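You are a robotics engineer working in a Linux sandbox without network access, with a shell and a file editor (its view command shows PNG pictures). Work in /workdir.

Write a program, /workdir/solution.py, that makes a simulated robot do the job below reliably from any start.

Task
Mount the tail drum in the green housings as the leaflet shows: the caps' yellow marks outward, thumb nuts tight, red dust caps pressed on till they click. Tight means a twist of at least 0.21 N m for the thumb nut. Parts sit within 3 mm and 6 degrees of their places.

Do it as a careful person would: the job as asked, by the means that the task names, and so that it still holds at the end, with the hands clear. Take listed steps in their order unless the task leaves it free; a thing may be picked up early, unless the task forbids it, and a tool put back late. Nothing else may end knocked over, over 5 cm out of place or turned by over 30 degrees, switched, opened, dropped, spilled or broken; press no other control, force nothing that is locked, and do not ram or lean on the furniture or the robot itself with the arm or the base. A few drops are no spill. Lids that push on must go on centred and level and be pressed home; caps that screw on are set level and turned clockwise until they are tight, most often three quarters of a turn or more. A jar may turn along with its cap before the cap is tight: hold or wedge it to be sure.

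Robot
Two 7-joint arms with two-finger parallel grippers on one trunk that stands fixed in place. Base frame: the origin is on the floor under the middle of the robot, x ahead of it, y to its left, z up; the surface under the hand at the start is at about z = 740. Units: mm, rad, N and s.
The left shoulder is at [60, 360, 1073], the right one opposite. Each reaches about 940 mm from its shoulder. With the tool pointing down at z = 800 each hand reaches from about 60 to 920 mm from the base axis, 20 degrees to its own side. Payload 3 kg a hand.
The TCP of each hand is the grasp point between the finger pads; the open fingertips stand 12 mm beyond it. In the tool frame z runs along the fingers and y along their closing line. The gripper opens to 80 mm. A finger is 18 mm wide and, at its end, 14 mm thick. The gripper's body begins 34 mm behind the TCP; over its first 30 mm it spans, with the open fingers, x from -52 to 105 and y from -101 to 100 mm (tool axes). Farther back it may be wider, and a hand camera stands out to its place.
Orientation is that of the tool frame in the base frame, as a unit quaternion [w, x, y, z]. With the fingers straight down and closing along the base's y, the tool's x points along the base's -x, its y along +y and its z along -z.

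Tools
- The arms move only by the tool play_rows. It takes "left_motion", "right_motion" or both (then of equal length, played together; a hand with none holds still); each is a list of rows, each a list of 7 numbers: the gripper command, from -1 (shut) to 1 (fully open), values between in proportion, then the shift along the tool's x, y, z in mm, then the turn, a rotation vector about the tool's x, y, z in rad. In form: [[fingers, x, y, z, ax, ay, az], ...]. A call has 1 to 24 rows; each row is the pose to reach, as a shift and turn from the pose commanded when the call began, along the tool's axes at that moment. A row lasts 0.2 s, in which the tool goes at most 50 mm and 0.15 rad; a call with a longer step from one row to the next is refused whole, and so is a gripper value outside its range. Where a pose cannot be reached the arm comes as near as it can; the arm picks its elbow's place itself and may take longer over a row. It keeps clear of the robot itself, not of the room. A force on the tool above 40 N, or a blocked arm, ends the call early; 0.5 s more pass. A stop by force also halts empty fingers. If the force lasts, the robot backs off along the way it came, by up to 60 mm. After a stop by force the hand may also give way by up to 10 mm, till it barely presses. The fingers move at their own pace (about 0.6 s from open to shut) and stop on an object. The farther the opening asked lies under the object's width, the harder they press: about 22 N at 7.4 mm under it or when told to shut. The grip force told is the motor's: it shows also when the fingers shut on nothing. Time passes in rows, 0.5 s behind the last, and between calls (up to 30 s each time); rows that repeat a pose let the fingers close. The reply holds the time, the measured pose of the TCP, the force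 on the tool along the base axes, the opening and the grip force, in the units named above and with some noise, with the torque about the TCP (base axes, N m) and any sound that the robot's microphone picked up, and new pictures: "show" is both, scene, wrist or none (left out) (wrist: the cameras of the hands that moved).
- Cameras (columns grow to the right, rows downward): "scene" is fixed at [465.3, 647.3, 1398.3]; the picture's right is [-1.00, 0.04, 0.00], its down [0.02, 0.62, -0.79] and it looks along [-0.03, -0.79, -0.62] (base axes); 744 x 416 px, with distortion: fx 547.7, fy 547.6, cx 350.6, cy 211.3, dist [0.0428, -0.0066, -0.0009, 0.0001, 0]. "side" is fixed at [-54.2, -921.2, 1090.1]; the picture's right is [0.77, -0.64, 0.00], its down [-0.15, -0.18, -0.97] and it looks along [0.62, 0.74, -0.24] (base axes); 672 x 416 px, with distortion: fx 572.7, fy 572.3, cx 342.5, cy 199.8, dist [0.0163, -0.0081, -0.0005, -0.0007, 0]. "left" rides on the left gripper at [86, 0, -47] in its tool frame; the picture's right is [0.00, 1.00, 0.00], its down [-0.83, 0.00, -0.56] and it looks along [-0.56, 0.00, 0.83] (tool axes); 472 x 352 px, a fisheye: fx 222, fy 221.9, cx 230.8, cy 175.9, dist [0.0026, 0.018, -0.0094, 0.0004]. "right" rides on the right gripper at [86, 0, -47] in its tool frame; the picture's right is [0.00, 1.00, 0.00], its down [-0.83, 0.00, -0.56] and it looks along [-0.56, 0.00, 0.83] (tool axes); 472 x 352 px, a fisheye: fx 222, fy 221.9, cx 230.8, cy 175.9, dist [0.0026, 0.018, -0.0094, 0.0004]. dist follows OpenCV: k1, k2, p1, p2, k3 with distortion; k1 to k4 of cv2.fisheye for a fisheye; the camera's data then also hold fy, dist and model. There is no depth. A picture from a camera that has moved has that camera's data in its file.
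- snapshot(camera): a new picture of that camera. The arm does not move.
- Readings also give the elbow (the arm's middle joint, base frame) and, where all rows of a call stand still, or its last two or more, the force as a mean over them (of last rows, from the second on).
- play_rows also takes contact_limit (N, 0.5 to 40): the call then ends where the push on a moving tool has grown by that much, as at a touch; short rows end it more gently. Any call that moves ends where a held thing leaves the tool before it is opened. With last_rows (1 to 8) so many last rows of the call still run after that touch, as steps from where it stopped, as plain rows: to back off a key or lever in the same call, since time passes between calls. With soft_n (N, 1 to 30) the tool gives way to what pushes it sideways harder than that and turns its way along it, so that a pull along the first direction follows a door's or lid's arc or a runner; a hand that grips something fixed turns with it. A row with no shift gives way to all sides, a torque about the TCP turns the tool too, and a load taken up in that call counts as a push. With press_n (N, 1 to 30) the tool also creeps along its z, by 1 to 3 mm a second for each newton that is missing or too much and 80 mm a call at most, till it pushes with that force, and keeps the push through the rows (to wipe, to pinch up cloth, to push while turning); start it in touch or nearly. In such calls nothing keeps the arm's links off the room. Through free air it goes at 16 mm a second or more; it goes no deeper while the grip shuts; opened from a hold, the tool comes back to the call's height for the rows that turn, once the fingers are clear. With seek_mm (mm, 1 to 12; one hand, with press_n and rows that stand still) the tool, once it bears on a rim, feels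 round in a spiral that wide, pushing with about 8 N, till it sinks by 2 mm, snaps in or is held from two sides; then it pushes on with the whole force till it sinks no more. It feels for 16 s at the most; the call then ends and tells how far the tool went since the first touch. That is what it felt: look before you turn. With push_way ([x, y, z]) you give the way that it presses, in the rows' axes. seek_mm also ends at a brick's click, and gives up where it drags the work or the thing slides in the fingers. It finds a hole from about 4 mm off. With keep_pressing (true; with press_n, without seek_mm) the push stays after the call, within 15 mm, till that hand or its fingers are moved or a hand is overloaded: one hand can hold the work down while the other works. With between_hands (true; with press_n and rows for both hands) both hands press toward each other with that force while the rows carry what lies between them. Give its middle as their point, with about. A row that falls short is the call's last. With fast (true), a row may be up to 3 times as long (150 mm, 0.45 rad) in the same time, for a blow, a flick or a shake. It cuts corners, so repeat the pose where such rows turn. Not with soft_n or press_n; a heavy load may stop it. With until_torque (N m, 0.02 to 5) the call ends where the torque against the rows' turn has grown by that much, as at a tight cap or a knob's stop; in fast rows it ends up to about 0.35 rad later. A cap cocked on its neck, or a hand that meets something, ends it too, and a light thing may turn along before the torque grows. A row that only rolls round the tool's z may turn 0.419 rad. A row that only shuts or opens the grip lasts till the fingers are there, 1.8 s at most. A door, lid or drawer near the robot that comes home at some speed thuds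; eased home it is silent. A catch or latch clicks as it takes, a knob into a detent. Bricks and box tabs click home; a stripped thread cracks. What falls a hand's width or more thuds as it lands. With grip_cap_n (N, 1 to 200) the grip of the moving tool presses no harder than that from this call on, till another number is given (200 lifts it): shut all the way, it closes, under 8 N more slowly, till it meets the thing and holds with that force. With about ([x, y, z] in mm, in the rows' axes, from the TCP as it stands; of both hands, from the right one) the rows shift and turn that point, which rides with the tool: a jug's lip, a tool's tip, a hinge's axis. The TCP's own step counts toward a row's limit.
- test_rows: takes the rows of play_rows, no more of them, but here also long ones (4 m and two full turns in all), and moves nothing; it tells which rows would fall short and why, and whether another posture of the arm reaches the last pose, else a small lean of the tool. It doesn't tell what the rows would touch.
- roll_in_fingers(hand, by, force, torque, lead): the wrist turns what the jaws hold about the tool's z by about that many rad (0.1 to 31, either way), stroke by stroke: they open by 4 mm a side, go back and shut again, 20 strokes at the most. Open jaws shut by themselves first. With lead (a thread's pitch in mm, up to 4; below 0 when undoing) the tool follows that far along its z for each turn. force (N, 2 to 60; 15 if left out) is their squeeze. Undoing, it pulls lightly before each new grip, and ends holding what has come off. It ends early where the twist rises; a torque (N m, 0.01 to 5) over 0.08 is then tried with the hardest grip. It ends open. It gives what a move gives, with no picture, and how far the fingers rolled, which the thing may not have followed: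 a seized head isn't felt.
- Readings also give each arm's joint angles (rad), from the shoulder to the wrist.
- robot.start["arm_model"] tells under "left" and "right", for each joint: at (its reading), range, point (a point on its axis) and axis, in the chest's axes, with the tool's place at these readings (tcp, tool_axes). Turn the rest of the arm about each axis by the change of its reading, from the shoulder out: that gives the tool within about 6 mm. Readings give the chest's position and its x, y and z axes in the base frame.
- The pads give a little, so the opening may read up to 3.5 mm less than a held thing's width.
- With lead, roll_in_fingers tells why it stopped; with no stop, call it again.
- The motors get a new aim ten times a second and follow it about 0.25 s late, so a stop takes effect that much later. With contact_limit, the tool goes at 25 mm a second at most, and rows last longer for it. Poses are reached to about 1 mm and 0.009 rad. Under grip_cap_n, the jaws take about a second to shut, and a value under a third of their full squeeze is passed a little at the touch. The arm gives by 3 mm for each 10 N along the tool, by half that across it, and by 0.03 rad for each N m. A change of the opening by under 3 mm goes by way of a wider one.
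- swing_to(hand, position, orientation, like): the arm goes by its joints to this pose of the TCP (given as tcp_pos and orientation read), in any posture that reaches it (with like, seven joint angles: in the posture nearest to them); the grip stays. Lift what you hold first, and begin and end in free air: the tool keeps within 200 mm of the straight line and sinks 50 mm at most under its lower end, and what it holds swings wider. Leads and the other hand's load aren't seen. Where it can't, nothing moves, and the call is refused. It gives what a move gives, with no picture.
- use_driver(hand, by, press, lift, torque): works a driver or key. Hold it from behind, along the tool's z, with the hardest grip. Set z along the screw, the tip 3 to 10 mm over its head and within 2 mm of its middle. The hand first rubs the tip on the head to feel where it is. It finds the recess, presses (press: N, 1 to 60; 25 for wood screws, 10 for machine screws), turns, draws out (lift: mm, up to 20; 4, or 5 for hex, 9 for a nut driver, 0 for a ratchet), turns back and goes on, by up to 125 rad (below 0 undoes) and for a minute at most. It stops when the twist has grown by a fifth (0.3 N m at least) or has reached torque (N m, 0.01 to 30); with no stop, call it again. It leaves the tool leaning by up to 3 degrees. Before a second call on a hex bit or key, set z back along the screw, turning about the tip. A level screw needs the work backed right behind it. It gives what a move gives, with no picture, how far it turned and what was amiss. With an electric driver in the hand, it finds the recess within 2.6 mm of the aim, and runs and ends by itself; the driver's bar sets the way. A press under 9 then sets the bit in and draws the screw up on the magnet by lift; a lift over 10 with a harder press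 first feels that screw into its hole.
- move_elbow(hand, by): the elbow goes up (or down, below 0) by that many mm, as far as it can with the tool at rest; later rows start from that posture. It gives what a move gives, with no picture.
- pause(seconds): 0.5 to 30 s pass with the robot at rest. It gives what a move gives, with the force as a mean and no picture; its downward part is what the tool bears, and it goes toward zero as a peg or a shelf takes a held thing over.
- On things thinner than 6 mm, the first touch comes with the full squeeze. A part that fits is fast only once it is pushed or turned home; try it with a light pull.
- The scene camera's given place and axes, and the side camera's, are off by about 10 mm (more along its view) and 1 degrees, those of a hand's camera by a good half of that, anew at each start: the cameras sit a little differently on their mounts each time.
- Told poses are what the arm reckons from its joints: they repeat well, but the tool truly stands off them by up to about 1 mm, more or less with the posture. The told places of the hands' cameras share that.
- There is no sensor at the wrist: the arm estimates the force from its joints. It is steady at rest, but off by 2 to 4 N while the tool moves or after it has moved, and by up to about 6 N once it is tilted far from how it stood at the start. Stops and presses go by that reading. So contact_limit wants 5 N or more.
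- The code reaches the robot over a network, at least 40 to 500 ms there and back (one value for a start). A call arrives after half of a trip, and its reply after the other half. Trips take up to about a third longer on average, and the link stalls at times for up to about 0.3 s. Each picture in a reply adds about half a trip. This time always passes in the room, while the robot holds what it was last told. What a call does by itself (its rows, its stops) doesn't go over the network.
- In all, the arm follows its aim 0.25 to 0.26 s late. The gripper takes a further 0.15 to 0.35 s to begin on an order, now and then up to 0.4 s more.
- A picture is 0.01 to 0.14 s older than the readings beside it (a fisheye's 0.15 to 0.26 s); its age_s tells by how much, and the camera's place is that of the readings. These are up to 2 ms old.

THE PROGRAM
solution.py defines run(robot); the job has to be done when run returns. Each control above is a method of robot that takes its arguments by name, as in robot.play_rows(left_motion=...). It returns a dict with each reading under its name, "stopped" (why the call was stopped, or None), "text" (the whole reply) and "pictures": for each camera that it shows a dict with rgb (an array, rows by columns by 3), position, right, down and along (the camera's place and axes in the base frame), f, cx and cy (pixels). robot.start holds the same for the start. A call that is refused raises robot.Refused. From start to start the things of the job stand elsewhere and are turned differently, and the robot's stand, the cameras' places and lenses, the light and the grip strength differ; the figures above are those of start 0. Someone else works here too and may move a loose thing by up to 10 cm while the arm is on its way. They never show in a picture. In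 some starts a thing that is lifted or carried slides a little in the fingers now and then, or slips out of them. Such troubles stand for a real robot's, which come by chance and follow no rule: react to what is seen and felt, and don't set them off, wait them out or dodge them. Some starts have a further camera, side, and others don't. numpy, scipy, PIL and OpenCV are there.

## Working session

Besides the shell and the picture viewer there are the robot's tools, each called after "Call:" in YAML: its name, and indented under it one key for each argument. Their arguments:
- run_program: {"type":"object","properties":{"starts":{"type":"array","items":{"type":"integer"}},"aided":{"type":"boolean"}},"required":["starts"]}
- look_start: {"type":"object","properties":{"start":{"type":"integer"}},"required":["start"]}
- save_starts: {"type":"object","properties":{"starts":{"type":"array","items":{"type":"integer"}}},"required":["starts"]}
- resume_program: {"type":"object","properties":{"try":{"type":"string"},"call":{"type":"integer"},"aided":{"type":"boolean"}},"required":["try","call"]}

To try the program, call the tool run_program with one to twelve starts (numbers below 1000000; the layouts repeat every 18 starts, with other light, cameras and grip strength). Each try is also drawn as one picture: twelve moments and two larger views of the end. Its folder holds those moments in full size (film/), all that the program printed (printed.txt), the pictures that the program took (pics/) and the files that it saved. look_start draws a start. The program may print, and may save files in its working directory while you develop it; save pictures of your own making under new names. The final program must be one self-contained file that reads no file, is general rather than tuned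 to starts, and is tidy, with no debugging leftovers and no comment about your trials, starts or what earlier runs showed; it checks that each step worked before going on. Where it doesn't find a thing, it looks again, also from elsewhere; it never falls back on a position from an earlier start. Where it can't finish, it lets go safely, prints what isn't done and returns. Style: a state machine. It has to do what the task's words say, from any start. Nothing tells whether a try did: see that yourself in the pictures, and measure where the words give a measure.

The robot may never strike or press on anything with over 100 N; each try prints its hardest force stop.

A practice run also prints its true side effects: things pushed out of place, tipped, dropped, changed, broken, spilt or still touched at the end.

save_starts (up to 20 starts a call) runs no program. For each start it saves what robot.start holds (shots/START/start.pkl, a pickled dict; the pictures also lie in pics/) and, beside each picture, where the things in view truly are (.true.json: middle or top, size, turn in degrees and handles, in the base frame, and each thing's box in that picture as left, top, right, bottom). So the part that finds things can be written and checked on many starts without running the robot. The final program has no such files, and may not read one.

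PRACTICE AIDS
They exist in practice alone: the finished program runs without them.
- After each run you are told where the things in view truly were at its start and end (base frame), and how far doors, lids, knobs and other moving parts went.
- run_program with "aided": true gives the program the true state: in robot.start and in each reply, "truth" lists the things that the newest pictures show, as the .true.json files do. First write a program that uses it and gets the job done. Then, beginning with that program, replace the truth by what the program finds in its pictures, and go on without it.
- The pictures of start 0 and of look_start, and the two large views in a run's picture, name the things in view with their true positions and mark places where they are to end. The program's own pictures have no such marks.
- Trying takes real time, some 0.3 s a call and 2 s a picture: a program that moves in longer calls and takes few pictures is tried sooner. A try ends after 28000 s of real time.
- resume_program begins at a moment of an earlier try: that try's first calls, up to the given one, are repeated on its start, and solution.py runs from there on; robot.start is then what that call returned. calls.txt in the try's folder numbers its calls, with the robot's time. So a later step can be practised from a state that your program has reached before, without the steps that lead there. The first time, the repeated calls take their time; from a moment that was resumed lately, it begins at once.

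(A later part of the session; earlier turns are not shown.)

```bash
cd /workdir && wc -l src/*.py && cat src/f_arm.py
```

```text
   204 src/a_vision.py
   183 src/b_shapes.py
    76 src/c_parts.py
    88 src/d_calib.py
   215 src/e_find.py
   271 src/f_arm.py
   187 src/g_bench.py
   205 src/h_hands.py
   216 src/i_drum.py
   263 src/j_mount.py
   197 src/k_job.py
  2105 total


# ---------------------------------------------------------------- the arms

DOWN = np.diag([-1.0, 1.0, -1.0])
CRUISE = BENCH + 170        # height of the tool between places
HOVER = 70.0                # how far back from a grasp the hand looks at it
TOUCH = 7.0                 # the push that counts as a touch, in N
FULL_STRETCH, CRAMPED = 716.0, 178.0    # the limits of the way from the shoulder to the wrist
UPRIGHT_POSTURE = [0.0, -0.2, 0.0, 2.4, 0.0, 1.0, 0.0]
HAND_BODY = np.vstack([hand_shape(40.0).cloud[::23], CAMERA_BODY.cloud[::11], Shape().cylinder(50, -230, -110).cloud[::47]])


class Trouble(Exception):
    """A step did not work out."""


def down(yaw, pitch=0.0, roll=0.0):
    """A tool pointing down; with no yaw its camera is on the robot's side."""
    return turn(yaw * EZ) @ turn(pitch * EY) @ turn(roll * EX) @ DOWN


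def between(start, goal, step=45.0, angle=0.14):
    """Poses on the straight way to the goal, one for each row."""
    shift, spin = goal.p - start.p, rotvec_of(goal.R @ start.R.T)
    count = int(max(norm(shift) / step, norm(spin) / angle)) + 1
    return [start.nudged(np.concatenate([shift, spin]) * k / count) for k in range(1, count + 1)]


class Link:
    """The line to the robot, and its latest reply."""

    def __init__(self, robot):
        self.robot, self.reply, self.sounds = robot, robot.start, ""
        self.arms, self.leaflet = [Arm(self, side) for side in HANDS], None

    @property
    def snapped(self):
        return "snap" in self.sounds or "click" in self.sounds

    def ask(self, control, **arguments):
        try:
            return getattr(self.robot, control)(**arguments)
        except self.robot.Refused as refusal:
            raise Trouble(f"the robot refused a call: {refusal}") from None

    def call(self, control, **arguments):
        self.reply = self.ask(control, **arguments)
        self.sounds += " ".join(line for line in self.reply["text"].splitlines() if line.startswith("heard"))
        return self.reply

    def play(self, paths, look=False, **options):
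        """Takes each arm through its poses, together; gives the arms' views at the end if asked."""
        count = max(map(len, paths.values())) + 2 * look
        paths = {arm: path + path[-1:] * (count - len(path)) for arm, path in paths.items()}
        origins = {arm: arm.pose for arm in paths}
        for first in range(0, count, 24):
            motions = {f"{arm.side}_motion": arm.rows(origins[arm], path[first:first + 24])
                       for arm, path in paths.items()}
            show = {"show": "wrist"} if look and first + 24 >= count else {}
            self.call("play_rows", **motions, **show, **options)
            for arm in self.arms:
                arm.mind_load()
            if self.reply["stopped"] and not options:
                raise Trouble(f"a move was {self.reply['stopped']}")
            if self.reply["stopped"]:
                break
            origins = {arm: path[first:first + 24][-1] for arm, path in paths.items()}
        return [arm.look() for arm in paths] if look else None


class Arm:
    """One arm with its gripper and camera."""

    def __init__(self, link, side):
        self.link, self.side = link, side
        self.sign = 1 if side == "left" else -1
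        chest = Pose(link.reply["chest position"], np.array(link.reply["chest axes"]).T)
        self.shoulder = chest([60, 360 * self.sign, 0])
        self.home = Pose([380, 450 * self.sign, BENCH + 270], down(-20 * DEG * self.sign))
        self.grip, self.held, self.held_width, self.ready_to_mount = 1.0, None, 0.0, False
        self.mounts, self.camera_error = [], Pose()
        self.sighting = None, None

    def reading(self, name):
        return self.link.reply[f"{self.side}_{name}"]

    @property
    def told(self):
        return Pose(self.reading("tcp_pos"), Rotation.from_quat(np.roll(self.reading("orientation"), -1)).as_matrix())

    @property
    def pose(self):
        """The tool's pose; a picture's camera pose tells it more steadily than the joints do."""
        reply, view = self.sighting
        return view.tool if reply is self.link.reply else self.told

    @property
    def width(self):
        return self.reading("gripper_width")

    @property
    def mount(self):
        """The camera's told pose in the tool's axes."""
        turns = Rotation.from_matrix([mount.R for mount in self.mounts])
        return Pose(np.mean([mount.p for mount in self.mounts], 0), turns.mean().as_matrix())

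    def look(self):
        """The view from where the hand is now."""
        reply = self.link.reply
        if self.sighting[0] is not reply:
            pictures = reply.get("pictures") or {}
            if self.side not in pictures:
                pictures = self.link.ask("snapshot", camera=self.side)["pictures"]
            view = View(pictures[self.side])
            if len(self.mounts) < 24:
                self.mounts.append(self.told.inv @ view.told)
            view.pose, view.tool = view.told @ self.camera_error, view.told @ self.mount.inv
            view.screens = [(hand_shape(self.width), view.tool)]
            if self.held:
                view.screens.append((self.held.shape, view.tool @ self.held.pose))
            self.sighting = reply, view
        return self.sighting[1]

    def rows(self, origin, poses):
        steps = [origin.inv @ pose for pose in poses]
        return [[float(x) for x in (self.grip, *step.p, *rotvec_of(step.R))] for step in steps]

    def spare_yaw(self, tool):
        """The tool's yaw, counted from the middle of the range that the wrist has at this place."""
        return wrap(heading(-tool.R[:, 0]) - heading(tool.p - self.shoulder) + self.sign * 45 * DEG)

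    def wrist(self, tool):
        """Where the wrist must be for this tool pose, as seen from the shoulder."""
        flange = tool([0, 0, -207]) - self.shoulder
        return flange - 88 * unit(flange - flange @ tool.axis * tool.axis)

    def stretch(self, tool):
        return norm(self.wrist(tool))

    def elbow_room(self, tool):
        return norm(self.wrist(tool)[:2])

    def reaches(self, tool):
        return self.stretch(tool) < FULL_STRETCH and self.elbow_room(tool) > CRAMPED and abs(self.spare_yaw(tool)) < 155 * DEG

    def nearest(self, tool):
        """This tool pose, drawn toward the shoulder or away from it until it is within easy reach."""
        outward = 5 * unit((tool.p - self.shoulder) * [1, 1, 0])
        while self.stretch(tool) > FULL_STRETCH - 20:
            tool = tool.shifted(-outward)
        while self.elbow_room(tool) < CRAMPED + 50:
            tool = tool.shifted(outward)
        return tool

    def way(self, start, goal, step=45.0):
        """Poses on a straight line to the goal, turning the way round that the wrist allows."""
        yaws = [heading(-tool.R[:, 0]) for tool in (start, goal)]
        swing = (self.spare_yaw(goal) - self.spare_yaw(start)
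                 + wrap(heading(goal.p - self.shoulder) - heading(start.p - self.shoulder)))
        first, last = (turn(-yaw * EZ) @ tool.R for yaw, tool in zip(yaws, (start, goal)))
        lean = rotvec_of(last @ first.T)
        count = int(max(norm(goal.p - start.p) / step, (abs(swing) + norm(lean)) / 0.14)) + 1
        return [Pose(start.p + (goal.p - start.p) * share, turn((yaws[0] + swing * share) * EZ) @ turn(lean * share) @ first)
                for share in np.arange(1, count + 1) / count]

    def leaflet_gap(self, tools):
        """How near the hand comes to the leaflet in these poses."""
        leaflet = self.link.leaflet
        return min(LEAFLET.gap((leaflet.inv @ tool)(HAND_BODY)).min() for tool in tools) if leaflet else np.inf

    def route(self, goal, height=CRUISE, step=45.0):
        """Poses that go up to a safe height, across and down to the goal; higher if the leaflet is in the way."""
        start = self.pose
        for top in height + np.array([0, 40, 80, 120]):
            rise, above = (tool.shifted(EZ * max(0, top - tool.p[2])) for tool in (start, goal))
            across = self.way(rise, above, step)
            if self.leaflet_gap(across) > min(20, self.leaflet_gap([rise, above]) - 3):
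                break
        return between(start, rise, step) * int(top > start.p[2]) + across + between(above, goal, step) * int(top > goal.p[2])

    def unwind(self):
        """Sets the elbow upright again, up in free air, once the first and third joints have crept round."""
        joints = self.reading("joint angles")
        if abs(joints[0] - joints[2]) > 1.1 and self.pose.axis[2] < -0.85 and not self.holds("drum"):
            self.rise(CRUISE + 50)
            orientation = np.roll(Rotation.from_matrix(self.pose.R).as_quat(), 1)
            with suppress(Trouble):
                self.link.call("swing_to", hand=self.side, position=self.pose.p.tolist(),
                               orientation=orientation.tolist(), like=UPRIGHT_POSTURE[:6] + [float(joints[6])])

    def play(self, path, look=False, **options):
        views = self.link.play({self: path}, look, **options)
        return views[0] if look else None

    def move(self, goal, step=45.0, look=False, **options):
        return self.play(between(self.pose, goal, step), look, **options)

    def travel(self, goal, height=CRUISE, look=False, step=45.0):
        self.unwind()
        view = self.play(self.route(goal, height, step), look)
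        if not self.pose.near(goal, 10, 6):
            raise Trouble(f"the {self.side} hand did not get to where it was sent")
        return view

    def can_go(self, path):
        """Whether the robot finds this way clear of its joints' ends and of itself."""
        rows = self.rows(self.pose, path[::-(len(path) // 24 + 1)][::-1])
        return "every row is in reach" in self.link.ask("test_rows", **{f"{self.side}_motion": rows})["text"]

    def rise(self, height=CRUISE):
        """Lifts the tool straight up out of the work."""
        if self.pose.p[2] < height - 5:
            self.move(self.pose.shifted((height - self.pose.p[2]) * EZ), step=25)

    def feel(self, goal, force=TOUCH, look=False, slack=3.0):
        """Moves slowly to the goal, but no farther than to a push of this force.

        The force is only estimated, so a stop well short of the goal counts when it comes twice at the same place.
        """
        left = np.inf
        while True:
            view = self.move(goal, 5, look, contact_limit=force)
            was, left = left, norm(goal.p - self.pose.p)
            if not self.link.reply["stopped"] or left < slack or was - left < 1.5:
                return view
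            self.move(self.pose.shifted(3 * unit(self.pose.p - goal.p)))

    def set_opening(self, opening):
        self.grip = float(np.clip(opening / 40 - 1, -1, 1))

    def fingers(self, opening, look=False):
        """Opens or shuts the fingers with the tool at rest."""
        self.set_opening(opening)
        return self.play([self.pose] * 2, look)

    def holds(self, kind):
        return bool(self.held) and self.held.kind == kind

    def take_up(self, part, to_mount):
        """Notes that the fingers hold this part; its pose is in the tool's axes."""
        self.held, self.held_width, self.ready_to_mount = part, self.width, to_mount

    def let_go(self, play=4.5):
        self.held = None
        self.fingers(self.width + 1 + 2 * play)

    def mind_load(self):
        if self.held and self.width < self.held_width - 4:
            kind, self.held = self.held.kind, None
            raise Trouble(f"the {kind} slipped out of the fingers")

    def check_hold(self, view, screens=()):
        """The held part's pose in the tool's axes as this view shows it, allowing for a slide in the fingers.

        One picture tells little about depth, so a small part is taken to slide only toward the fingertips.
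        """
        held, tool = self.held, view.tool
        view.screens = view.screens[:1]
        best = fit(held.shape, tool @ held.pose, [view], [0.4, 0.6, 0.4, 0.1, 0.5, 0.1], tool.R, screens, (3, 2, 1.5, 1.5))
        if best.support < 0.85 * held.merit:
            spread = [2.5 if max(SIZES[held.kind]) > 30 else 0.3, 0.6, 2.5, 0.1, 5, 0.1]
            guesses = [tool @ held.pose.nudged(np.array([0, 0, drop, 0, tilt * DEG, 0]))
                       for drop in (-3, 0, 3, 6, 9) for tilt in (0, -8, 8, -16, 16)]
            slid = max((fit(held.shape, guess, [view], spread, tool.R, screens) for guess in guesses),
                       key=lambda result: result.support)
            if slid.support > best.support + 0.1:
                best, held.pose = slid, tool.inv @ slid.pose
            held.merit = max(best.support, 0.5)
        view.screens.append((held.shape, best.pose))
        return tool.inv @ best.pose
```

```bash
cd /workdir && cat src/g_bench.py src/h_hands.py
```

```text
# ---------------------------------------------------------------- what lies on the bench, and how to take it

PLAY = 4.5                  # between an open finger and what it is to take
TRAY_FLOOR = 4.0
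RINGS = ("spacer", "bearing")
# How far over a part's origin the TCP may be, the best first: across a lying part, by its faces, round an upright one.
ACROSS = {"drum": (2, 6), "shaft": (2, 6), "spacer": (1, 7), "bearing": (0, 5.5)}
BY_FACES = {"spacer": (4, 13), "bearing": (8, 19), "disc": (26,)}
UPRIGHT = {"spacer": (10,), "bearing": (0,), "disc": (0,), "cap": (28, 32), "nut": (8.5, 12), "dust cap": (6, 11)}
# The cardboard trays look like the bench. Each runs from under its part toward the robot's left.
TRAYS = {
    "shaft": Shape().box([-26, -95, 0], [26, 210, TRAY_FLOOR]).box([-24, -66, 0], [24, -50, 30])
    .box([-24, 50, 0], [24, 66, 30]).box([-26, 125, 0], [26, 195, 30]),
    "disc": Shape().box([-28, -12, 0], [28, 122, TRAY_FLOOR]).box([-20, -9, 0], [20, 9, 32])
    .box([-20, 36, 0], [20, 58, 30]).box([-15, 90, 0], [15, 112, 24]),
}


@lru_cache
def hand_points(opening):
    """Points on the fingers and on the underside of the hand."""
    cloud = np.vstack([hand_shape(opening).cloud, CAMERA_BODY.cloud])
    return cloud[cloud[:, 2] > -34.5][::2]


@dataclass
class Grasp:
    """A way to take a part: the tool's pose, the part's width between the pads, and how awkward it is."""
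    arm: Arm
    part: Part
    tool: Pose
    width: float
    cost: float
    to_mount: bool

    @property
    def opening(self):
        return min(80.0, self.width + 2 * PLAY)


def holds(part, to_mount):
    """Tool poses for a part, with its width and a small cost; only some hold it as it has to be mounted."""
    kind, (radius, half) = part.kind, SIZES[part.kind]
    pitches = [(0, 0)] + [(pitch * DEG, 0) for pitch in (-22, -12, 12, 22)]
    leans, opposite, ways = pitches[:1] if to_mount else pitches, np.array([0, np.pi]), []
    if kind == "cap":
        ways.append((heading(part.pose.R[:, 0]) + opposite, 2 * half, UPRIGHT[kind], leans))
    elif part.upright:
        ways.append((np.arange(0, 360, 15) * DEG, 2 * radius, UPRIGHT[kind], leans))
    else:
        yaws = heading(part.pose.axis) + opposite
        if kind in ACROSS:
            ways.append((yaws, 2 * radius, ACROSS[kind], leans + [(0, roll * DEG) for roll in (-20, -10, 10, 20)]))
        if kind == "disc" or (kind in BY_FACES and not to_mount):
            ways.append((yaws + np.pi / 2, 2 * half, BY_FACES[kind], pitches))
    floor = min(part.pose(part.shape.cloud)[:, 2].min(), BENCH + TRAY_FLOOR)
    for yaws, width, heights, leans in ways:
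        for yaw, height, (pitch, roll) in itertools.product(yaws, heights, leans):
            R = down(yaw, pitch, roll)
            tool = Pose(part.pose.p - height * (R if kind == "disc" else down(yaw, 0, roll))[:, 2], R)
            dip = max(floor, BENCH) + 2.5 - tool(hand_points(width + 2 * PLAY))[:, 2].min()
            if dip <= 0 or not roll:
                cost = 0.15 * (height - heights[0]) + 2 * abs(pitch) + 2 * abs(roll) + max(dip - 8, 0)
                yield tool.shifted(max(dip, 0) * EZ), width, cost


class Bench:
    """The base, the parts that are mounted on it, and the loose things round it."""

    def __init__(self, base):
        self.base = base
        self.mounted = set()        # the seats that are filled
        self.loose, self.trays, self.views, self.leaflet = [], [], [], None
        self.failed = []            # arms and tool poses with which a part could not be taken

    def level_base(self):
        self.base = Pose([*self.base.p[:2], BENCH + AXIS_HEIGHT], turn(heading(self.base.R[:, 0]) * EZ))

    def lying(self, kind):
        return [part for part in self.loose if part.kind == kind]

    def on_seats(self, but=None):
        return [(SHAPES[seat.kind], self.base @ seat.pose) for seat in self.mounted if seat != but]

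    def on_base(self, spot):
        return bool((np.abs(self.base.inv(spot)[:2]) < [70, 115]).all())

    def take_stock(self, views, wanted):
        """Finds loose parts anew; wanted tells the kinds, and how many of each there should be."""
        self.views = (list(views) + self.views)[:8]
        others = [part for part in self.loose if part.kind not in wanted]
        middle = self.base.p[:2] - [20, 0]
        found = distinct(others + [part for kind in wanted if wanted[kind] > 0
                                   for part in find_parts(kind, views, middle, (335, 500), self.on_base)])
        found = [part for kind in wanted for part in
                 [part for part in found if part.kind == kind and part.merit > 0.12][:wanted[kind]]]
        for part in found:
            self.note_tray(part)
        self.loose = others + [self.settled(part, views) for part in found]

    def settled(self, part, views):
        """The part as it fits best on the bench or, if it is close to one, on a tray's floor."""
        foot, near = part.pose.p * [1, 1, 0] + BENCH * EZ, best_views(views, part.pose.p)
        if not near or part.kind in ("drum", *TRAYS) or all(tray.gap(place.inv(foot)) > 15 for tray, place in self.trays):
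            return part
        ray = near[0].pose.p - part.pose.p
        raised = appraise(part.kind, part.pose.shifted(TRAY_FLOOR * ray / ray[2]), near)
        return raised if raised.merit > part.merit else part

    def remember(self, views):
        """Keeps the latest close views beside those of the survey."""
        self.views = self.views[:8] + (self.views[8:] + views)[-6:]

    def find_again(self, part, views):
        """The part as found within a hand's breadth of where it was, or None."""
        self.remember(views)
        others = [other for other in self.loose if other is not part]
        found = [self.settled(seen, views) for seen in find_parts(part.kind, views, part.pose.p[:2], (150, 150), self.on_base)
                 if all(norm(seen.pose.p - other.pose.p) > 10 for other in others)]
        return max((seen for seen in found if seen.merit > 0.2), key=lambda seen: seen.merit, default=None)

    def note_tray(self, part):
        if part.kind in TRAYS and part.pose.p[2] > BENCH + 20:
            leftward = heading(part.pose.axis * np.sign(part.pose.axis[1]))
            place = Pose([*part.pose.p[:2], BENCH], turn((leftward - np.pi / 2) * EZ))
            self.trays = [tray for tray in self.trays if norm(tray[1].p - place.p) > 30] + [(TRAYS[part.kind], place)]

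    def room(self, points, but=()):
        """How far each point is from the nearest known thing, up to 60 mm."""
        gaps = np.full(len(points), 60.0)
        loose = [(part.shape, part.pose) for part in self.loose if part not in but]
        fixed = [(BASE, self.base)] + [(LEAFLET, self.leaflet)] * bool(self.leaflet)
        for shape, pose in fixed + self.on_seats() + self.trays + loose:
            local = pose.inv(points)
            near = ((local > shape.bounds[0] - 60) & (local < shape.bounds[1] + 60)).all(1)
            gaps[near] = np.minimum(gaps[near], shape.gap(local[near]))
        return gaps

    def blindness(self, points):
        """A cost for the points at the back of the bench behind which no picture shows bare wood."""
        points = points[::5]
        seen = np.max([sample(view.bare_wood, view.project(points)) for view in self.views], 0) > 0.5
        at_back = (points[:, 0] > self.base.p[0] - 100) & (points[:, 2] > BENCH + 25)
        return 25 * np.mean(at_back & ~seen & (self.room(points) > 25))

    def misses(self, arm, tool):
        """A cost for the failed tries that had this hand about where this tool pose has it."""
        return sum(2.5 * (other.near(tool, 20, 8) + other.near(tool, 20, 35)) for who, other in self.failed if who is arm)

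    @staticmethod
    def strain(arm, tool):
        """A cost for a tool pose near an end of the arm's reach or its wrist's range, or far on the other side."""
        poses = [tool, tool @ Pose(-HOVER * EZ)]
        if not all(map(arm.reaches, poses)):
            return np.inf
        return (3 * ramp(max(map(arm.stretch, poses)), 670, FULL_STRETCH) + 3 * ramp(min(map(arm.elbow_room, poses)), 220, CRAMPED)
                + (arm.spare_yaw(tool) / 2) ** 2 + 5 * ramp(-arm.sign * poses[1].p[1], 180, 330))

    def awkwardness(self, arm, tool, opening, but=()):
        """Zero for a tool pose with room and reach to spare, above 5 where the hand would touch something."""
        strain = self.strain(arm, tool)
        if np.isinf(strain):
            return strain
        points = tool(hand_points(opening))
        leaflet = max(0, 12 - arm.leaflet_gap([tool, tool @ Pose(-HOVER * EZ)]))
        return strain + max(leaflet, 6 - self.room(points, but).min()) + self.blindness(points)

    def grasps(self, parts, arms, to_mount=True, gone=()):
        """All the ways for these arms to take one of these parts, the best first, as if some things were gone."""
        grasps = [Grasp(arm, part, *hold, to_mount) for part in parts for arm in arms for hold in holds(part, to_mount)]
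        for grasp in grasps:
            grasp.cost += (self.awkwardness(grasp.arm, grasp.tool, grasp.opening, [grasp.part, *gone])
                           + self.misses(grasp.arm, grasp.tool) + 0.7 * arms.index(grasp.arm))
        return sorted((grasp for grasp in grasps if np.isfinite(grasp.cost)), key=lambda grasp: grasp.cost)

    def free_spots(self, radius, arms, toward):
        """Places of bare bench for a thing of this radius that all these arms reach, the best first."""
        spots = floor_grid(self.base.p[:2] - [50, 0], (210, 400))[::4, ::4].reshape(-1, 3)
        spots = spots[[all(250 < arm.stretch(Pose(spot + 20 * EZ, DOWN)) < 680 and arm.sign * spot[1] > -260 for arm in arms)
                       for spot in spots]]
        ring = np.array([level(angle) * (radius + out) for angle in np.arange(12) * 30 * DEG for out in (-10, 10, 25)])
        wood = plan_view(self.views, spots[:, None] + ring, ["wood"])[0].mean(1)
        score = (np.minimum(self.room(spots + 2 * EZ) - radius, 30) + 0.4 * self.room(spots + 70 * EZ)
                 + 60 * wood + 0.03 * spots @ toward)
        return spots[np.argsort(-score)]


# ---------------------------------------------------------------- taking things and putting them down

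GOOD_SIGHT = 0.3            # the merit of a part that is surely seen
AWKWARD = 4.5


class Hands:
    """Both arms at the bench: they look round, take parts and carry them over to each other."""

    def __init__(self, robot):
        self.link = Link(robot)
        self.arms, self.bench = self.link.arms, None

    def other(self, arm):
        return self.arms[arm is self.arms[0]]

    def look_from(self, poses):
        """Takes both arms to these poses, or as near as they reach, and gives their views."""
        return self.link.play({arm: arm.route(arm.nearest(pose), CRUISE - 40) for arm, pose in zip(self.arms, poses)}, True)

    def locate_base(self):
        views = []
        for x, y in ((480, 230), (620, 330), (380, 160)):
            views += self.look_from([Pose([x, arm.sign * y, BENCH + 280], down(0, 10 * DEG)) for arm in self.arms])
            base = find_base(views)
            if base:
                return base.pose
        raise Trouble("the base with the green housings is not in sight")

    def calibrate(self, base):
        """Finds how each camera sits on its hand, from looks at the wood on either side of the base."""
        stops = ((50, 18, 50, -45), (50, 0, -50, 45), (-20, 15, -35, -60), (-20, 0, 35, 60),
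                 (-95, 18, -65, 0), (-95, 0, 65, 0), (-165, 15, 0, 65), (-165, 0, 0, -65))
        pending = list(self.arms)
        for ahead, aside in ((-110, 240), (-20, 270)):
            centres = [np.array([*(base.p[:2] + [ahead, arm.sign * aside]), BENCH + 135]) for arm in self.arms]
            views = [self.look_from([Pose(centre + [dx, arm.sign * dy, 0], down(arm.sign * yaw * DEG, pitch * DEG))
                                     for arm, centre in zip(self.arms, centres)]) for yaw, pitch, dx, dy in stops]
            for arm, own, centre in zip(self.arms, zip(*views), centres):
                error = mount_error(own, centre) if arm in pending else None
                if error:
                    arm.camera_error = error
                    pending.remove(arm)
            if not pending:
                return
        raise Trouble("the hand cameras could not be calibrated")

    def look_round(self, arms, wanted, round_number=0):
        """Looks over the bench from above, each round from other places, and finds the base and these parts."""
        views, shift = [], (0, 45, -45)[round_number % 3]
        for arm in arms:
            arm.unwind()
        for ahead, sideways in ((-130, 115), (60, 115), (60, -115), (-130, -115)):
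            poses = {arm: Pose([*(self.bench.base.p[:2] + [ahead + shift, 235 * arm.sign + sideways]), BENCH + 260],
                               down(0, 15 * DEG)) for arm in arms}
            if len(arms) == 1:
                self.make_way(arms[0], poses[arms[0]].p)
            views += self.link.play({arm: arm.route(arm.nearest(pose)) for arm, pose in poses.items()}, True)
        base = find_base(views)
        if base and base.support > 0.3:
            self.bench.base = base.pose
        self.bench.leaflet = self.link.leaflet = find_leaflet(views, self.bench.base) or self.bench.leaflet
        self.bench.take_stock(views, wanted)

    def make_way(self, arm, spot):
        """Takes the other arm out of the way of work at this spot."""
        other = self.other(arm)
        if other.holds("drum"):
            wanted = other.sign * (spot[1] - other.pose.p[1]) + 240
            if wanted > 10:
                other.move(other.pose.shifted(other.sign * wanted * EY), step=30)
        else:
            aside = other.home.shifted(other.sign * max(0, other.sign * (spot[1] - other.home.p[1]) + 350) * EY)
            if norm(other.pose.p - aside.p) > 20:
                other.travel(aside)

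    def stand_clear(self):
        """Lifts the hands and takes them to their own sides, first the one that is at work."""
        for arm in sorted(self.arms, key=lambda arm: arm.sign * arm.pose.p[1]):
            arm.rise()
            if not arm.holds("drum") and arm.sign * arm.pose.p[1] < 200:
                arm.travel(arm.home)

    def sight(self, arm, part, view):
        """Renews the part's pose from a close view, seeking round about if it has been moved."""
        seen = max((appraise(part.kind, part.pose, [view], off) for off in (3, 5)), key=lambda seen: seen.merit)
        if seen.merit < GOOD_SIGHT:
            spot = part.pose.p * [1, 1, 0] + (BENCH + 190) * EZ
            yaw = heading(spot - arm.shoulder)
            views = [arm.travel(arm.nearest(Pose(spot + 40 * side * level(yaw + np.pi / 2), down(yaw, 10 * DEG))), look=True)
                     for side in (-1, 1)]
            seen = self.bench.find_again(part, views + [view])
        if seen is None:
            self.bench.loose.remove(part)
            raise Trouble(f"a {part.kind} is not where it was")
        part.pose, part.merit = seen.pose, seen.merit

    def pick(self, grasp):
        """Takes the part and lifts it; False if it has to be tried in another way."""
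        arm, part, expected = grasp.arm, grasp.part, grasp.part.pose
        self.make_way(arm, grasp.tool.p)
        arm.set_opening(grasp.opening)
        arm.unwind()
        hover = grasp.tool @ Pose(-HOVER * EZ)
        if not arm.can_go(arm.route(hover) + [grasp.tool]):
            self.bench.failed.append((arm, grasp.tool))
            return False
        first = arm.travel(hover, look=True)
        self.bench.remember([first])
        self.sight(arm, part, first)
        change = part.pose @ expected.inv
        if arm.look() is not first or not part.pose.near(expected, 8, 12):
            return False
        tool = change @ grasp.tool
        arm.move(tool @ Pose(-(HOVER - 5) * EZ))
        second = arm.feel(tool, look=True)
        spread = [1.5, 1.5, 0.6, 0.5, 0.5, 0.01 if part.round else 2]
        lying = fit(part.shape, part.pose, [first, second], spread).pose
        in_place = fit(part.shape, lying, [second], spread, reaches=(2, 1.5)).support > 0.25
        if in_place and norm(arm.pose.p - tool.p) < 3.5:
            arm.fingers(0)
            if abs(arm.width - grasp.width + 1) < 3:
                self.bench.loose.remove(part)
                arm.take_up(Part(part.kind, between_pads(second.tool.inv @ lying)), grasp.to_mount)
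                arm.move(arm.pose.shifted(30 * EZ), step=10)
                return True
            arm.fingers(grasp.opening)
        self.bench.failed.append((arm, tool))
        arm.move(tool @ Pose(-HOVER * EZ), step=20)
        return False

    def best_grasp(self, kind, parts, takers, gone=()):
        """A grasp to mount one of these parts, or else one to move it if it lies badly for the takers."""
        grasps = self.bench.grasps(parts, takers, gone=gone)[:1]
        if not grasps or grasps[0].cost > AWKWARD:
            free = [arm for arm in self.arms if not arm.held]
            grasps += self.bench.grasps(parts, free, to_mount=False)[:1]
        if not grasps:
            raise Trouble(f"no {kind} is seen within reach")
        return min(grasps, key=lambda grasp: grasp.cost - 2 * grasp.to_mount)

    def bring_near(self, part, taker, gone):
        """Moves a part to a free place if the taker cannot take it well where it lies once some things are gone."""
        for _ in range(6):
            grasp = self.best_grasp(part.kind, [part], [taker], gone)
            if grasp.to_mount:
                return
            if self.pick(grasp):
                self.put_down(grasp.arm, taker)
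                return
        raise Trouble(f"a {part.kind} could not be moved")

    def fetch(self, kind, takers, suits=lambda part: True):
        """Has one of these arms take a part of this kind as it has to be mounted, and gives that arm."""
        for _ in range(10):
            for arm in self.arms:
                if arm.holds(kind) and arm in takers and arm.ready_to_mount:
                    return arm
                if arm.held and not (arm.holds("drum") and arm.ready_to_mount):
                    self.put_down(arm, takers[0])
            self.pick(self.best_grasp(kind, list(filter(suits, self.bench.lying(kind))), takers))
        raise Trouble(f"no {kind} could be taken")

    def put_down(self, arm, taker):
        """Sets what the arm holds on bare bench where the taker reaches it well."""
        kind = arm.held.kind
        spots = self.bench.free_spots(SHAFT_END if kind == "drum" else max(SIZES[kind]), [arm, taker], taker.sign * EY)
        for _ in range(4):
            tool = min((resting_tool(arm.held, spots[0], yaw) for yaw in np.arange(0, 360, 30) * DEG),
                       key=lambda tool: self.bench.awkwardness(arm, tool, min(80.0, round(arm.width + 12))))
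            self.make_way(arm, tool.p)
            view = arm.travel(tool.shifted(HOVER * EZ), look=True)
            held = arm.check_hold(view)
            if plan_view([view], spots[0] + SIZES[kind][0] * np.pad(FAN, ((0, 0), (0, 1))), ["wood"]).mean() > 0.5:
                lowest = (tool @ held)(arm.held.shape.cloud)[:, 2].min()
                tool = tool.shifted((BENCH - lowest - 0.3) * EZ)
                arm.move(tool.shifted(12 * EZ), step=20)
                arm.feel(tool)
                self.bench.loose.append(Part(kind, arm.pose @ held))
                arm.let_go()
                arm.move(arm.pose @ Pose(-HOVER * EZ), step=15)
                return
            spots = spots[np.linalg.norm(spots - spots[0], axis=1) > 50]
        raise Trouble(f"there is no room to set the {kind} down")


def resting_tool(held, spot, yaw):
    """The tool's pose, pointing about down and turned by this yaw, in which what it holds rests level on the spot."""
    axis = DOWN @ held.pose.axis
    flat = np.sign(axis[2]) * EZ if held.upright else unit(axis * [1, 1, 0])
    R = turn(yaw * EZ) @ turn_between(axis, flat) @ DOWN
    below = (Pose(R=R) @ held.pose)(held.shape.cloud)[:, 2].min()
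    return Pose(spot - R @ held.pose.p * [1, 1, 0] - below * EZ, R)


def between_pads(pose):
    """A part's pose in the tool's axes once the pads have centred and squared it."""
    square = max(pose.R.T, key=lambda axis: abs(axis[1]))
    if abs(pose.axis[1]) < 0.5 and abs(square[1]) < 0.98:
        spin = turn_between(pose.axis, unit(pose.axis * [1, 0, 1]))
    else:
        spin = turn_between(square, np.sign(square[1]) * EY)
    return Pose(pose.p * [1, 0, 1], spin @ pose.R)
```

```bash
cd /workdir && cat src/i_drum.py
```

```text
# ---------------------------------------------------------------- building the drum in the air

NEAR, FAR = -1, 1           # the ends of the shaft, as seen from the robot
SHAFT_END, DRUM_END, FINGER_SIDE = SIZES["shaft"][1], SIZES["drum"][1], 9.0
RING_ORDER = [(kind, end) for kind in RINGS for end in (NEAR, FAR)]
STICK_OUT = -8.0            # the shaft's middle while its near tip has to show beyond each ring
FLUSH = 0.8                 # the shaft's middle when its near tip is flush with the bearing
BEARINGS_APART = 146.0      # between their middles, so that they pass the housings' lips
CHAMFERS = {"shaft": 2.0, "bearing": 0.8}
AIM_OFFSETS = ((0, 0), (-1.2, 0), (1.2, 0), (0, 1.2), (0, -1.2), (-2.4, 0), (2.4, 0))   # level and upright, try by try


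def likeness(a, b):
    """1 for two equal pictures, 0 for two that have nothing in common."""
    return 1 - np.mean((a - b) ** 2) / (a.var() + b.var() + (a.mean() - b.mean()) ** 2 + 20)


class Stack:
    """The drum, held level in one hand, while the other hand feeds parts onto its axis from the opposite side.

    The shaft slides freely in the drum, so a ring that misses it pushes it along without any force being felt.
    The holder's camera therefore watches the near end, and a ring is let go only if that end has stayed.
    """

    def __init__(self, hands):
        self.hands, (self.holder, self.feeder) = hands, hands.arms
        self.shaft = None               # where the shaft's middle is along the axis
        self.rings = {}                 # the same for each ring, by its kind and end
        self.mismatch = np.zeros(3)     # from where the holder reckons the drum to where the feeder does
        self.end_on, self.misses = False, 0

    def station(self):
        """The holder's pose between the arms; for a ring that is held flat it turns the far end toward the feeder."""
        sign = self.holder.sign
        R = down(-sign * 100 * DEG) if self.end_on else down(0, 0, -sign * np.pi / 2)
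        return Pose([max(510, self.hands.bench.base.p[0] - 110), 0, BENCH + 245], R)

    def present(self):
        """Brings the drum to the station and gives its pose."""
        holder, place = self.holder, self.station()
        if not holder.pose.near(place, 5, 3):
            holder.travel(place, place.p[2] - 10, look=True, step=30)
        return self.drum_pose(holder.look())

    def drum_pose(self, view):
        """The drum's pose in the holder's view, with its axis toward the far end."""
        def forward(held):
            return view.tool @ Pose.along(held.p, held.axis * np.sign(-held.axis[0]))
        return forward(self.holder.check_hold(view, self.pieces(forward(self.holder.held.pose), "drum")))

    def pieces(self, drum, but=None):
        """The shapes and poses of the drum and of all that is on it."""
        offsets = [("drum", 0.0), ("shaft", self.shaft)] + [(kind, at) for (kind, _), at in self.rings.items()]
        return [(SHAPES[kind], drum @ Pose(at * EZ)) for kind, at in offsets if at is not None and kind != but]

    def strip(self, radius, places):
        """The holder's picture of a cylinder round the axis, a row for each of these places along it."""
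        view = self.holder.look()
        drum = self.drum_pose(view)
        arc = np.array([radius * level(heading(drum.inv(view.pose.p)) + angle) for angle in np.linspace(-55, 55, 25) * DEG])
        return sample(view.opponent, view.project(drum(arc + places[:, None, None] * EZ)))

    def near_end_shift(self):
        """How far the chamfer of the outermost piece at the near end is off its place, or None if it is not seen."""
        kind = "bearing" if ("bearing", NEAR) in self.rings else "shaft"
        radius, half = SIZES[kind]
        shifts = np.arange(4.5, -5, -0.25)
        strip = self.strip(radius, self.rings.get(("bearing", NEAR), self.shaft) - half + CHAMFERS[kind] + shifts)
        change = np.linalg.norm(np.roll(strip, -1, 0) - np.roll(strip, 1, 0), axis=-1).mean(1) / (strip[..., 0].mean(1) + 40)
        edges = shifts[(change == ndimage.maximum_filter1d(change, 5)) & (change > 0.05) & (np.abs(shifts) < 3.1)]
        return edges[0] if len(edges) else None

    def near_tip(self, margin=0.0):
        """The brightness round the shaft's near tip; beyond a bearing it takes in the room that the tip would enter."""
        beyond = 3.5 if ("bearing", NEAR) in self.rings else -0.5
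        places = self.shaft - SHAFT_END + np.arange(3.5 + margin, -beyond - margin - 0.1, -0.25)
        return self.strip(SIZES["shaft"][0], places)[..., 0]

    def tip_stayed(self, earlier):
        now = self.near_tip(1.5)
        return max(likeness(before, now[k:k + len(before)]) for before in earlier for k in range(len(now) - len(before) + 1)) > 0.7

    def feeding_pose(self, held, drum, at):
        """The feeder's pose that has the held part on the axis, this far from the drum's middle."""
        entry = -np.sign(at) * drum.axis
        R = down(heading(drum.axis), 0, self.holder.sign * np.pi / 2)
        lead = R @ held.axis
        lead *= np.sign(held.axis[2] if abs(held.axis[2]) > 0.7 else lead @ entry)
        R = turn_between(lead, entry) @ R
        return Pose(drum(at * EZ) - R @ held.p, R)

    def meet(self, held, end):
        """Brings first the feeder and then the drum to the station; gives the drum's pose for the feeder."""
        self.end_on = abs(held.axis[2]) > 0.7
        place = self.station()
        gate = self.feeding_pose(held, Pose.along(place.p, -place.R[:, 0]), 60 * end) @ Pose(-170 * EZ)
        if not self.feeder.pose.near(gate, 220, 20):
            self.feeder.travel(gate, gate.p[2] - 10)
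        return self.present().shifted(self.mismatch)

    def come_in(self, ready, drum, end):
        """Takes the feeder from beside the drum to a pose just beyond an end, the last of the way along the axis."""
        outside = ready.shifted(8 * end * drum.axis)
        corner = outside @ Pose(-55 * EZ)
        self.feeder.play(between(self.feeder.pose, corner, 30) + between(corner, outside, 15) + [outside] * 2)
        self.feeder.move(ready, step=4, look=True)

    def withdraw(self, drum, end, length=10):
        """Takes the feeder off along the axis and then back."""
        clear = self.feeder.pose.shifted(end * length * drum.axis)
        self.feeder.play(between(self.feeder.pose, clear, 8) + between(clear, clear @ Pose(-80 * EZ), 30))

    def aim(self, drum, end, mouth):
        """Lines the held part up with the axis as the feeder's own camera sees it; gives the axis and the hold."""
        feeder, half = self.feeder, SIZES[self.feeder.held.kind][1]
        R = self.feeding_pose(feeder.held.pose, drum, end).R
        beside = drum(mouth * EZ) - 55 * R[:, 2]
        views = [feeder.move(Pose(beside + rise * EZ, R), step=30, look=True) for rise in (38, -38)]
        holds = [feeder.check_hold(view) for view in views]
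        held = Pose((holds[0].p + holds[1].p) / 2 if norm(holds[0].p - holds[1].p) < 1 else holds[1].p, holds[1].R)
        holder = [(hand_shape(self.holder.width), self.holder.pose)]
        seen = Fit(drum, 0.0, 0)
        for _ in range(2):
            seen = fit(SHAPES["drum"], seen.pose, views, [2.5, 2.5, 2.5, 0.2, 0.2, 0.01], drum.R,
                       self.pieces(seen.pose, "drum") + holder)
        if seen.support < 0.3:
            raise Trouble("the drum is not seen in the other hand")
        self.mismatch, axis = self.mismatch + seen.pose.p - drum.p, seen.pose
        if self.shaft is not None:
            along = Pose(self.shaft * EZ)
            axis = fit(SHAPES["shaft"], axis @ along, views, [0.7, 0.7, 0.7, 0.1, 0.1, 0.01], axis.R,
                       self.pieces(axis, "shaft") + holder, reaches=(3, 2, 1.5, 1.5)).pose @ along.inv
        axis = axis @ Pose([*AIM_OFFSETS[self.misses % len(AIM_OFFSETS)], 0])
        self.come_in(self.feeding_pose(held, axis, mouth + end * (half + 4)), axis, end)
        return axis, held

    def feed(self, held, axis, at, force=10.0):
        """Moves the held part along the axis to this place, or until it bears; gives where it got to."""
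        self.feeder.feel(self.feeding_pose(held, axis, at), force, slack=4)
        return axis.inv((self.feeder.pose @ held).p)[2]

    def note_miss(self):
        self.misses += 1
        if self.misses % len(AIM_OFFSETS) == 0:
            raise Trouble(f"the {self.feeder.held.kind} does not find its way in")

    def insert_shaft(self):
        """Tries to feed the shaft into the drum as far as the fingers allow, and lets it go there."""
        axis, held = self.aim(self.meet(self.feeder.held.pose, NEAR), NEAR, -DRUM_END)
        reached = self.feed(held, axis, -(DRUM_END + FINGER_SIDE + 5))
        if reached < -SHAFT_END:
            self.withdraw(axis, NEAR, max(reached + DRUM_END + SHAFT_END, 0) + 8)
            self.note_miss()
            return
        self.shaft, self.misses = reached, 0
        self.feeder.let_go()
        self.withdraw(axis, NEAR)

    def set_shaft(self):
        """Pushes the shaft to its place for the next ring, and looks that it is there."""
        flush = ("bearing", NEAR) in self.rings
        wanted = FLUSH if flush else STICK_OUT
        for doubt in (-20, 20, -20, 20, 0):
            if abs(self.shaft - wanted) > 2:
                self.push_shaft(wanted)
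            shift = self.near_end_shift()
            if shift is None:
                self.shaft += doubt
            elif flush:
                self.rings["bearing", NEAR] += shift
                return
            else:
                self.shaft += shift
                if abs(self.shaft - wanted) <= 2:
                    return
        raise Trouble("the shaft's end is not seen where it should be")

    def push_shaft(self, wanted):
        """Pushes the shaft along with the edge of a fingertip; a bearing at its near end comes to lie flush."""
        if self.feeder.held and self.feeder.held.upright:
            self.hands.put_down(self.feeder, self.feeder)
        end = np.sign(self.shaft - wanted)
        edge = Pose.along([end * FINGER_SIDE, self.feeder.width / 2 + 9, 11], end * EX + 0.14 * EZ)
        drum = self.meet(edge, end)
        self.come_in(self.feeding_pose(edge, drum, self.shaft + end * (SHAFT_END + 6)), drum, end)
        self.feed(edge, drum, wanted + end * (SHAFT_END - 1.5 * (wanted == FLUSH)), 10)
        self.withdraw(drum, end)
        self.shaft = wanted
        if ("bearing", NEAR) in self.rings:
            self.rings["bearing", NEAR] = wanted - SHAFT_END + SIZES["bearing"][1]

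    def thread(self, end):
        """Tries to thread the ring that the feeder holds onto this end, and lets it go if it has passed."""
        kind, tip = self.feeder.held.kind, self.shaft + end * SHAFT_END
        half = SIZES[kind][1]
        if kind == "spacer":
            at = end * (DRUM_END + half + 0.5)
        else:
            at = tip + half + 5 if end == NEAR else self.rings["bearing", NEAR] + BEARINGS_APART
        drum = self.meet(self.feeder.held.pose, end)
        earlier = [self.near_tip()]
        axis, held = self.aim(drum, end, tip)
        earlier.append(self.near_tip())
        reached = self.feed(held, axis, at)
        depth = end * (tip - reached) + half
        if depth < half + 1 or not self.tip_stayed(earlier):
            self.withdraw(axis, end, depth + 6)
            self.shaft -= end * max(depth, 3)
            self.note_miss()
            return
        self.misses = 0
        self.feeder.let_go()
        self.withdraw(axis, end)
        self.rings[kind, end] = reached
```

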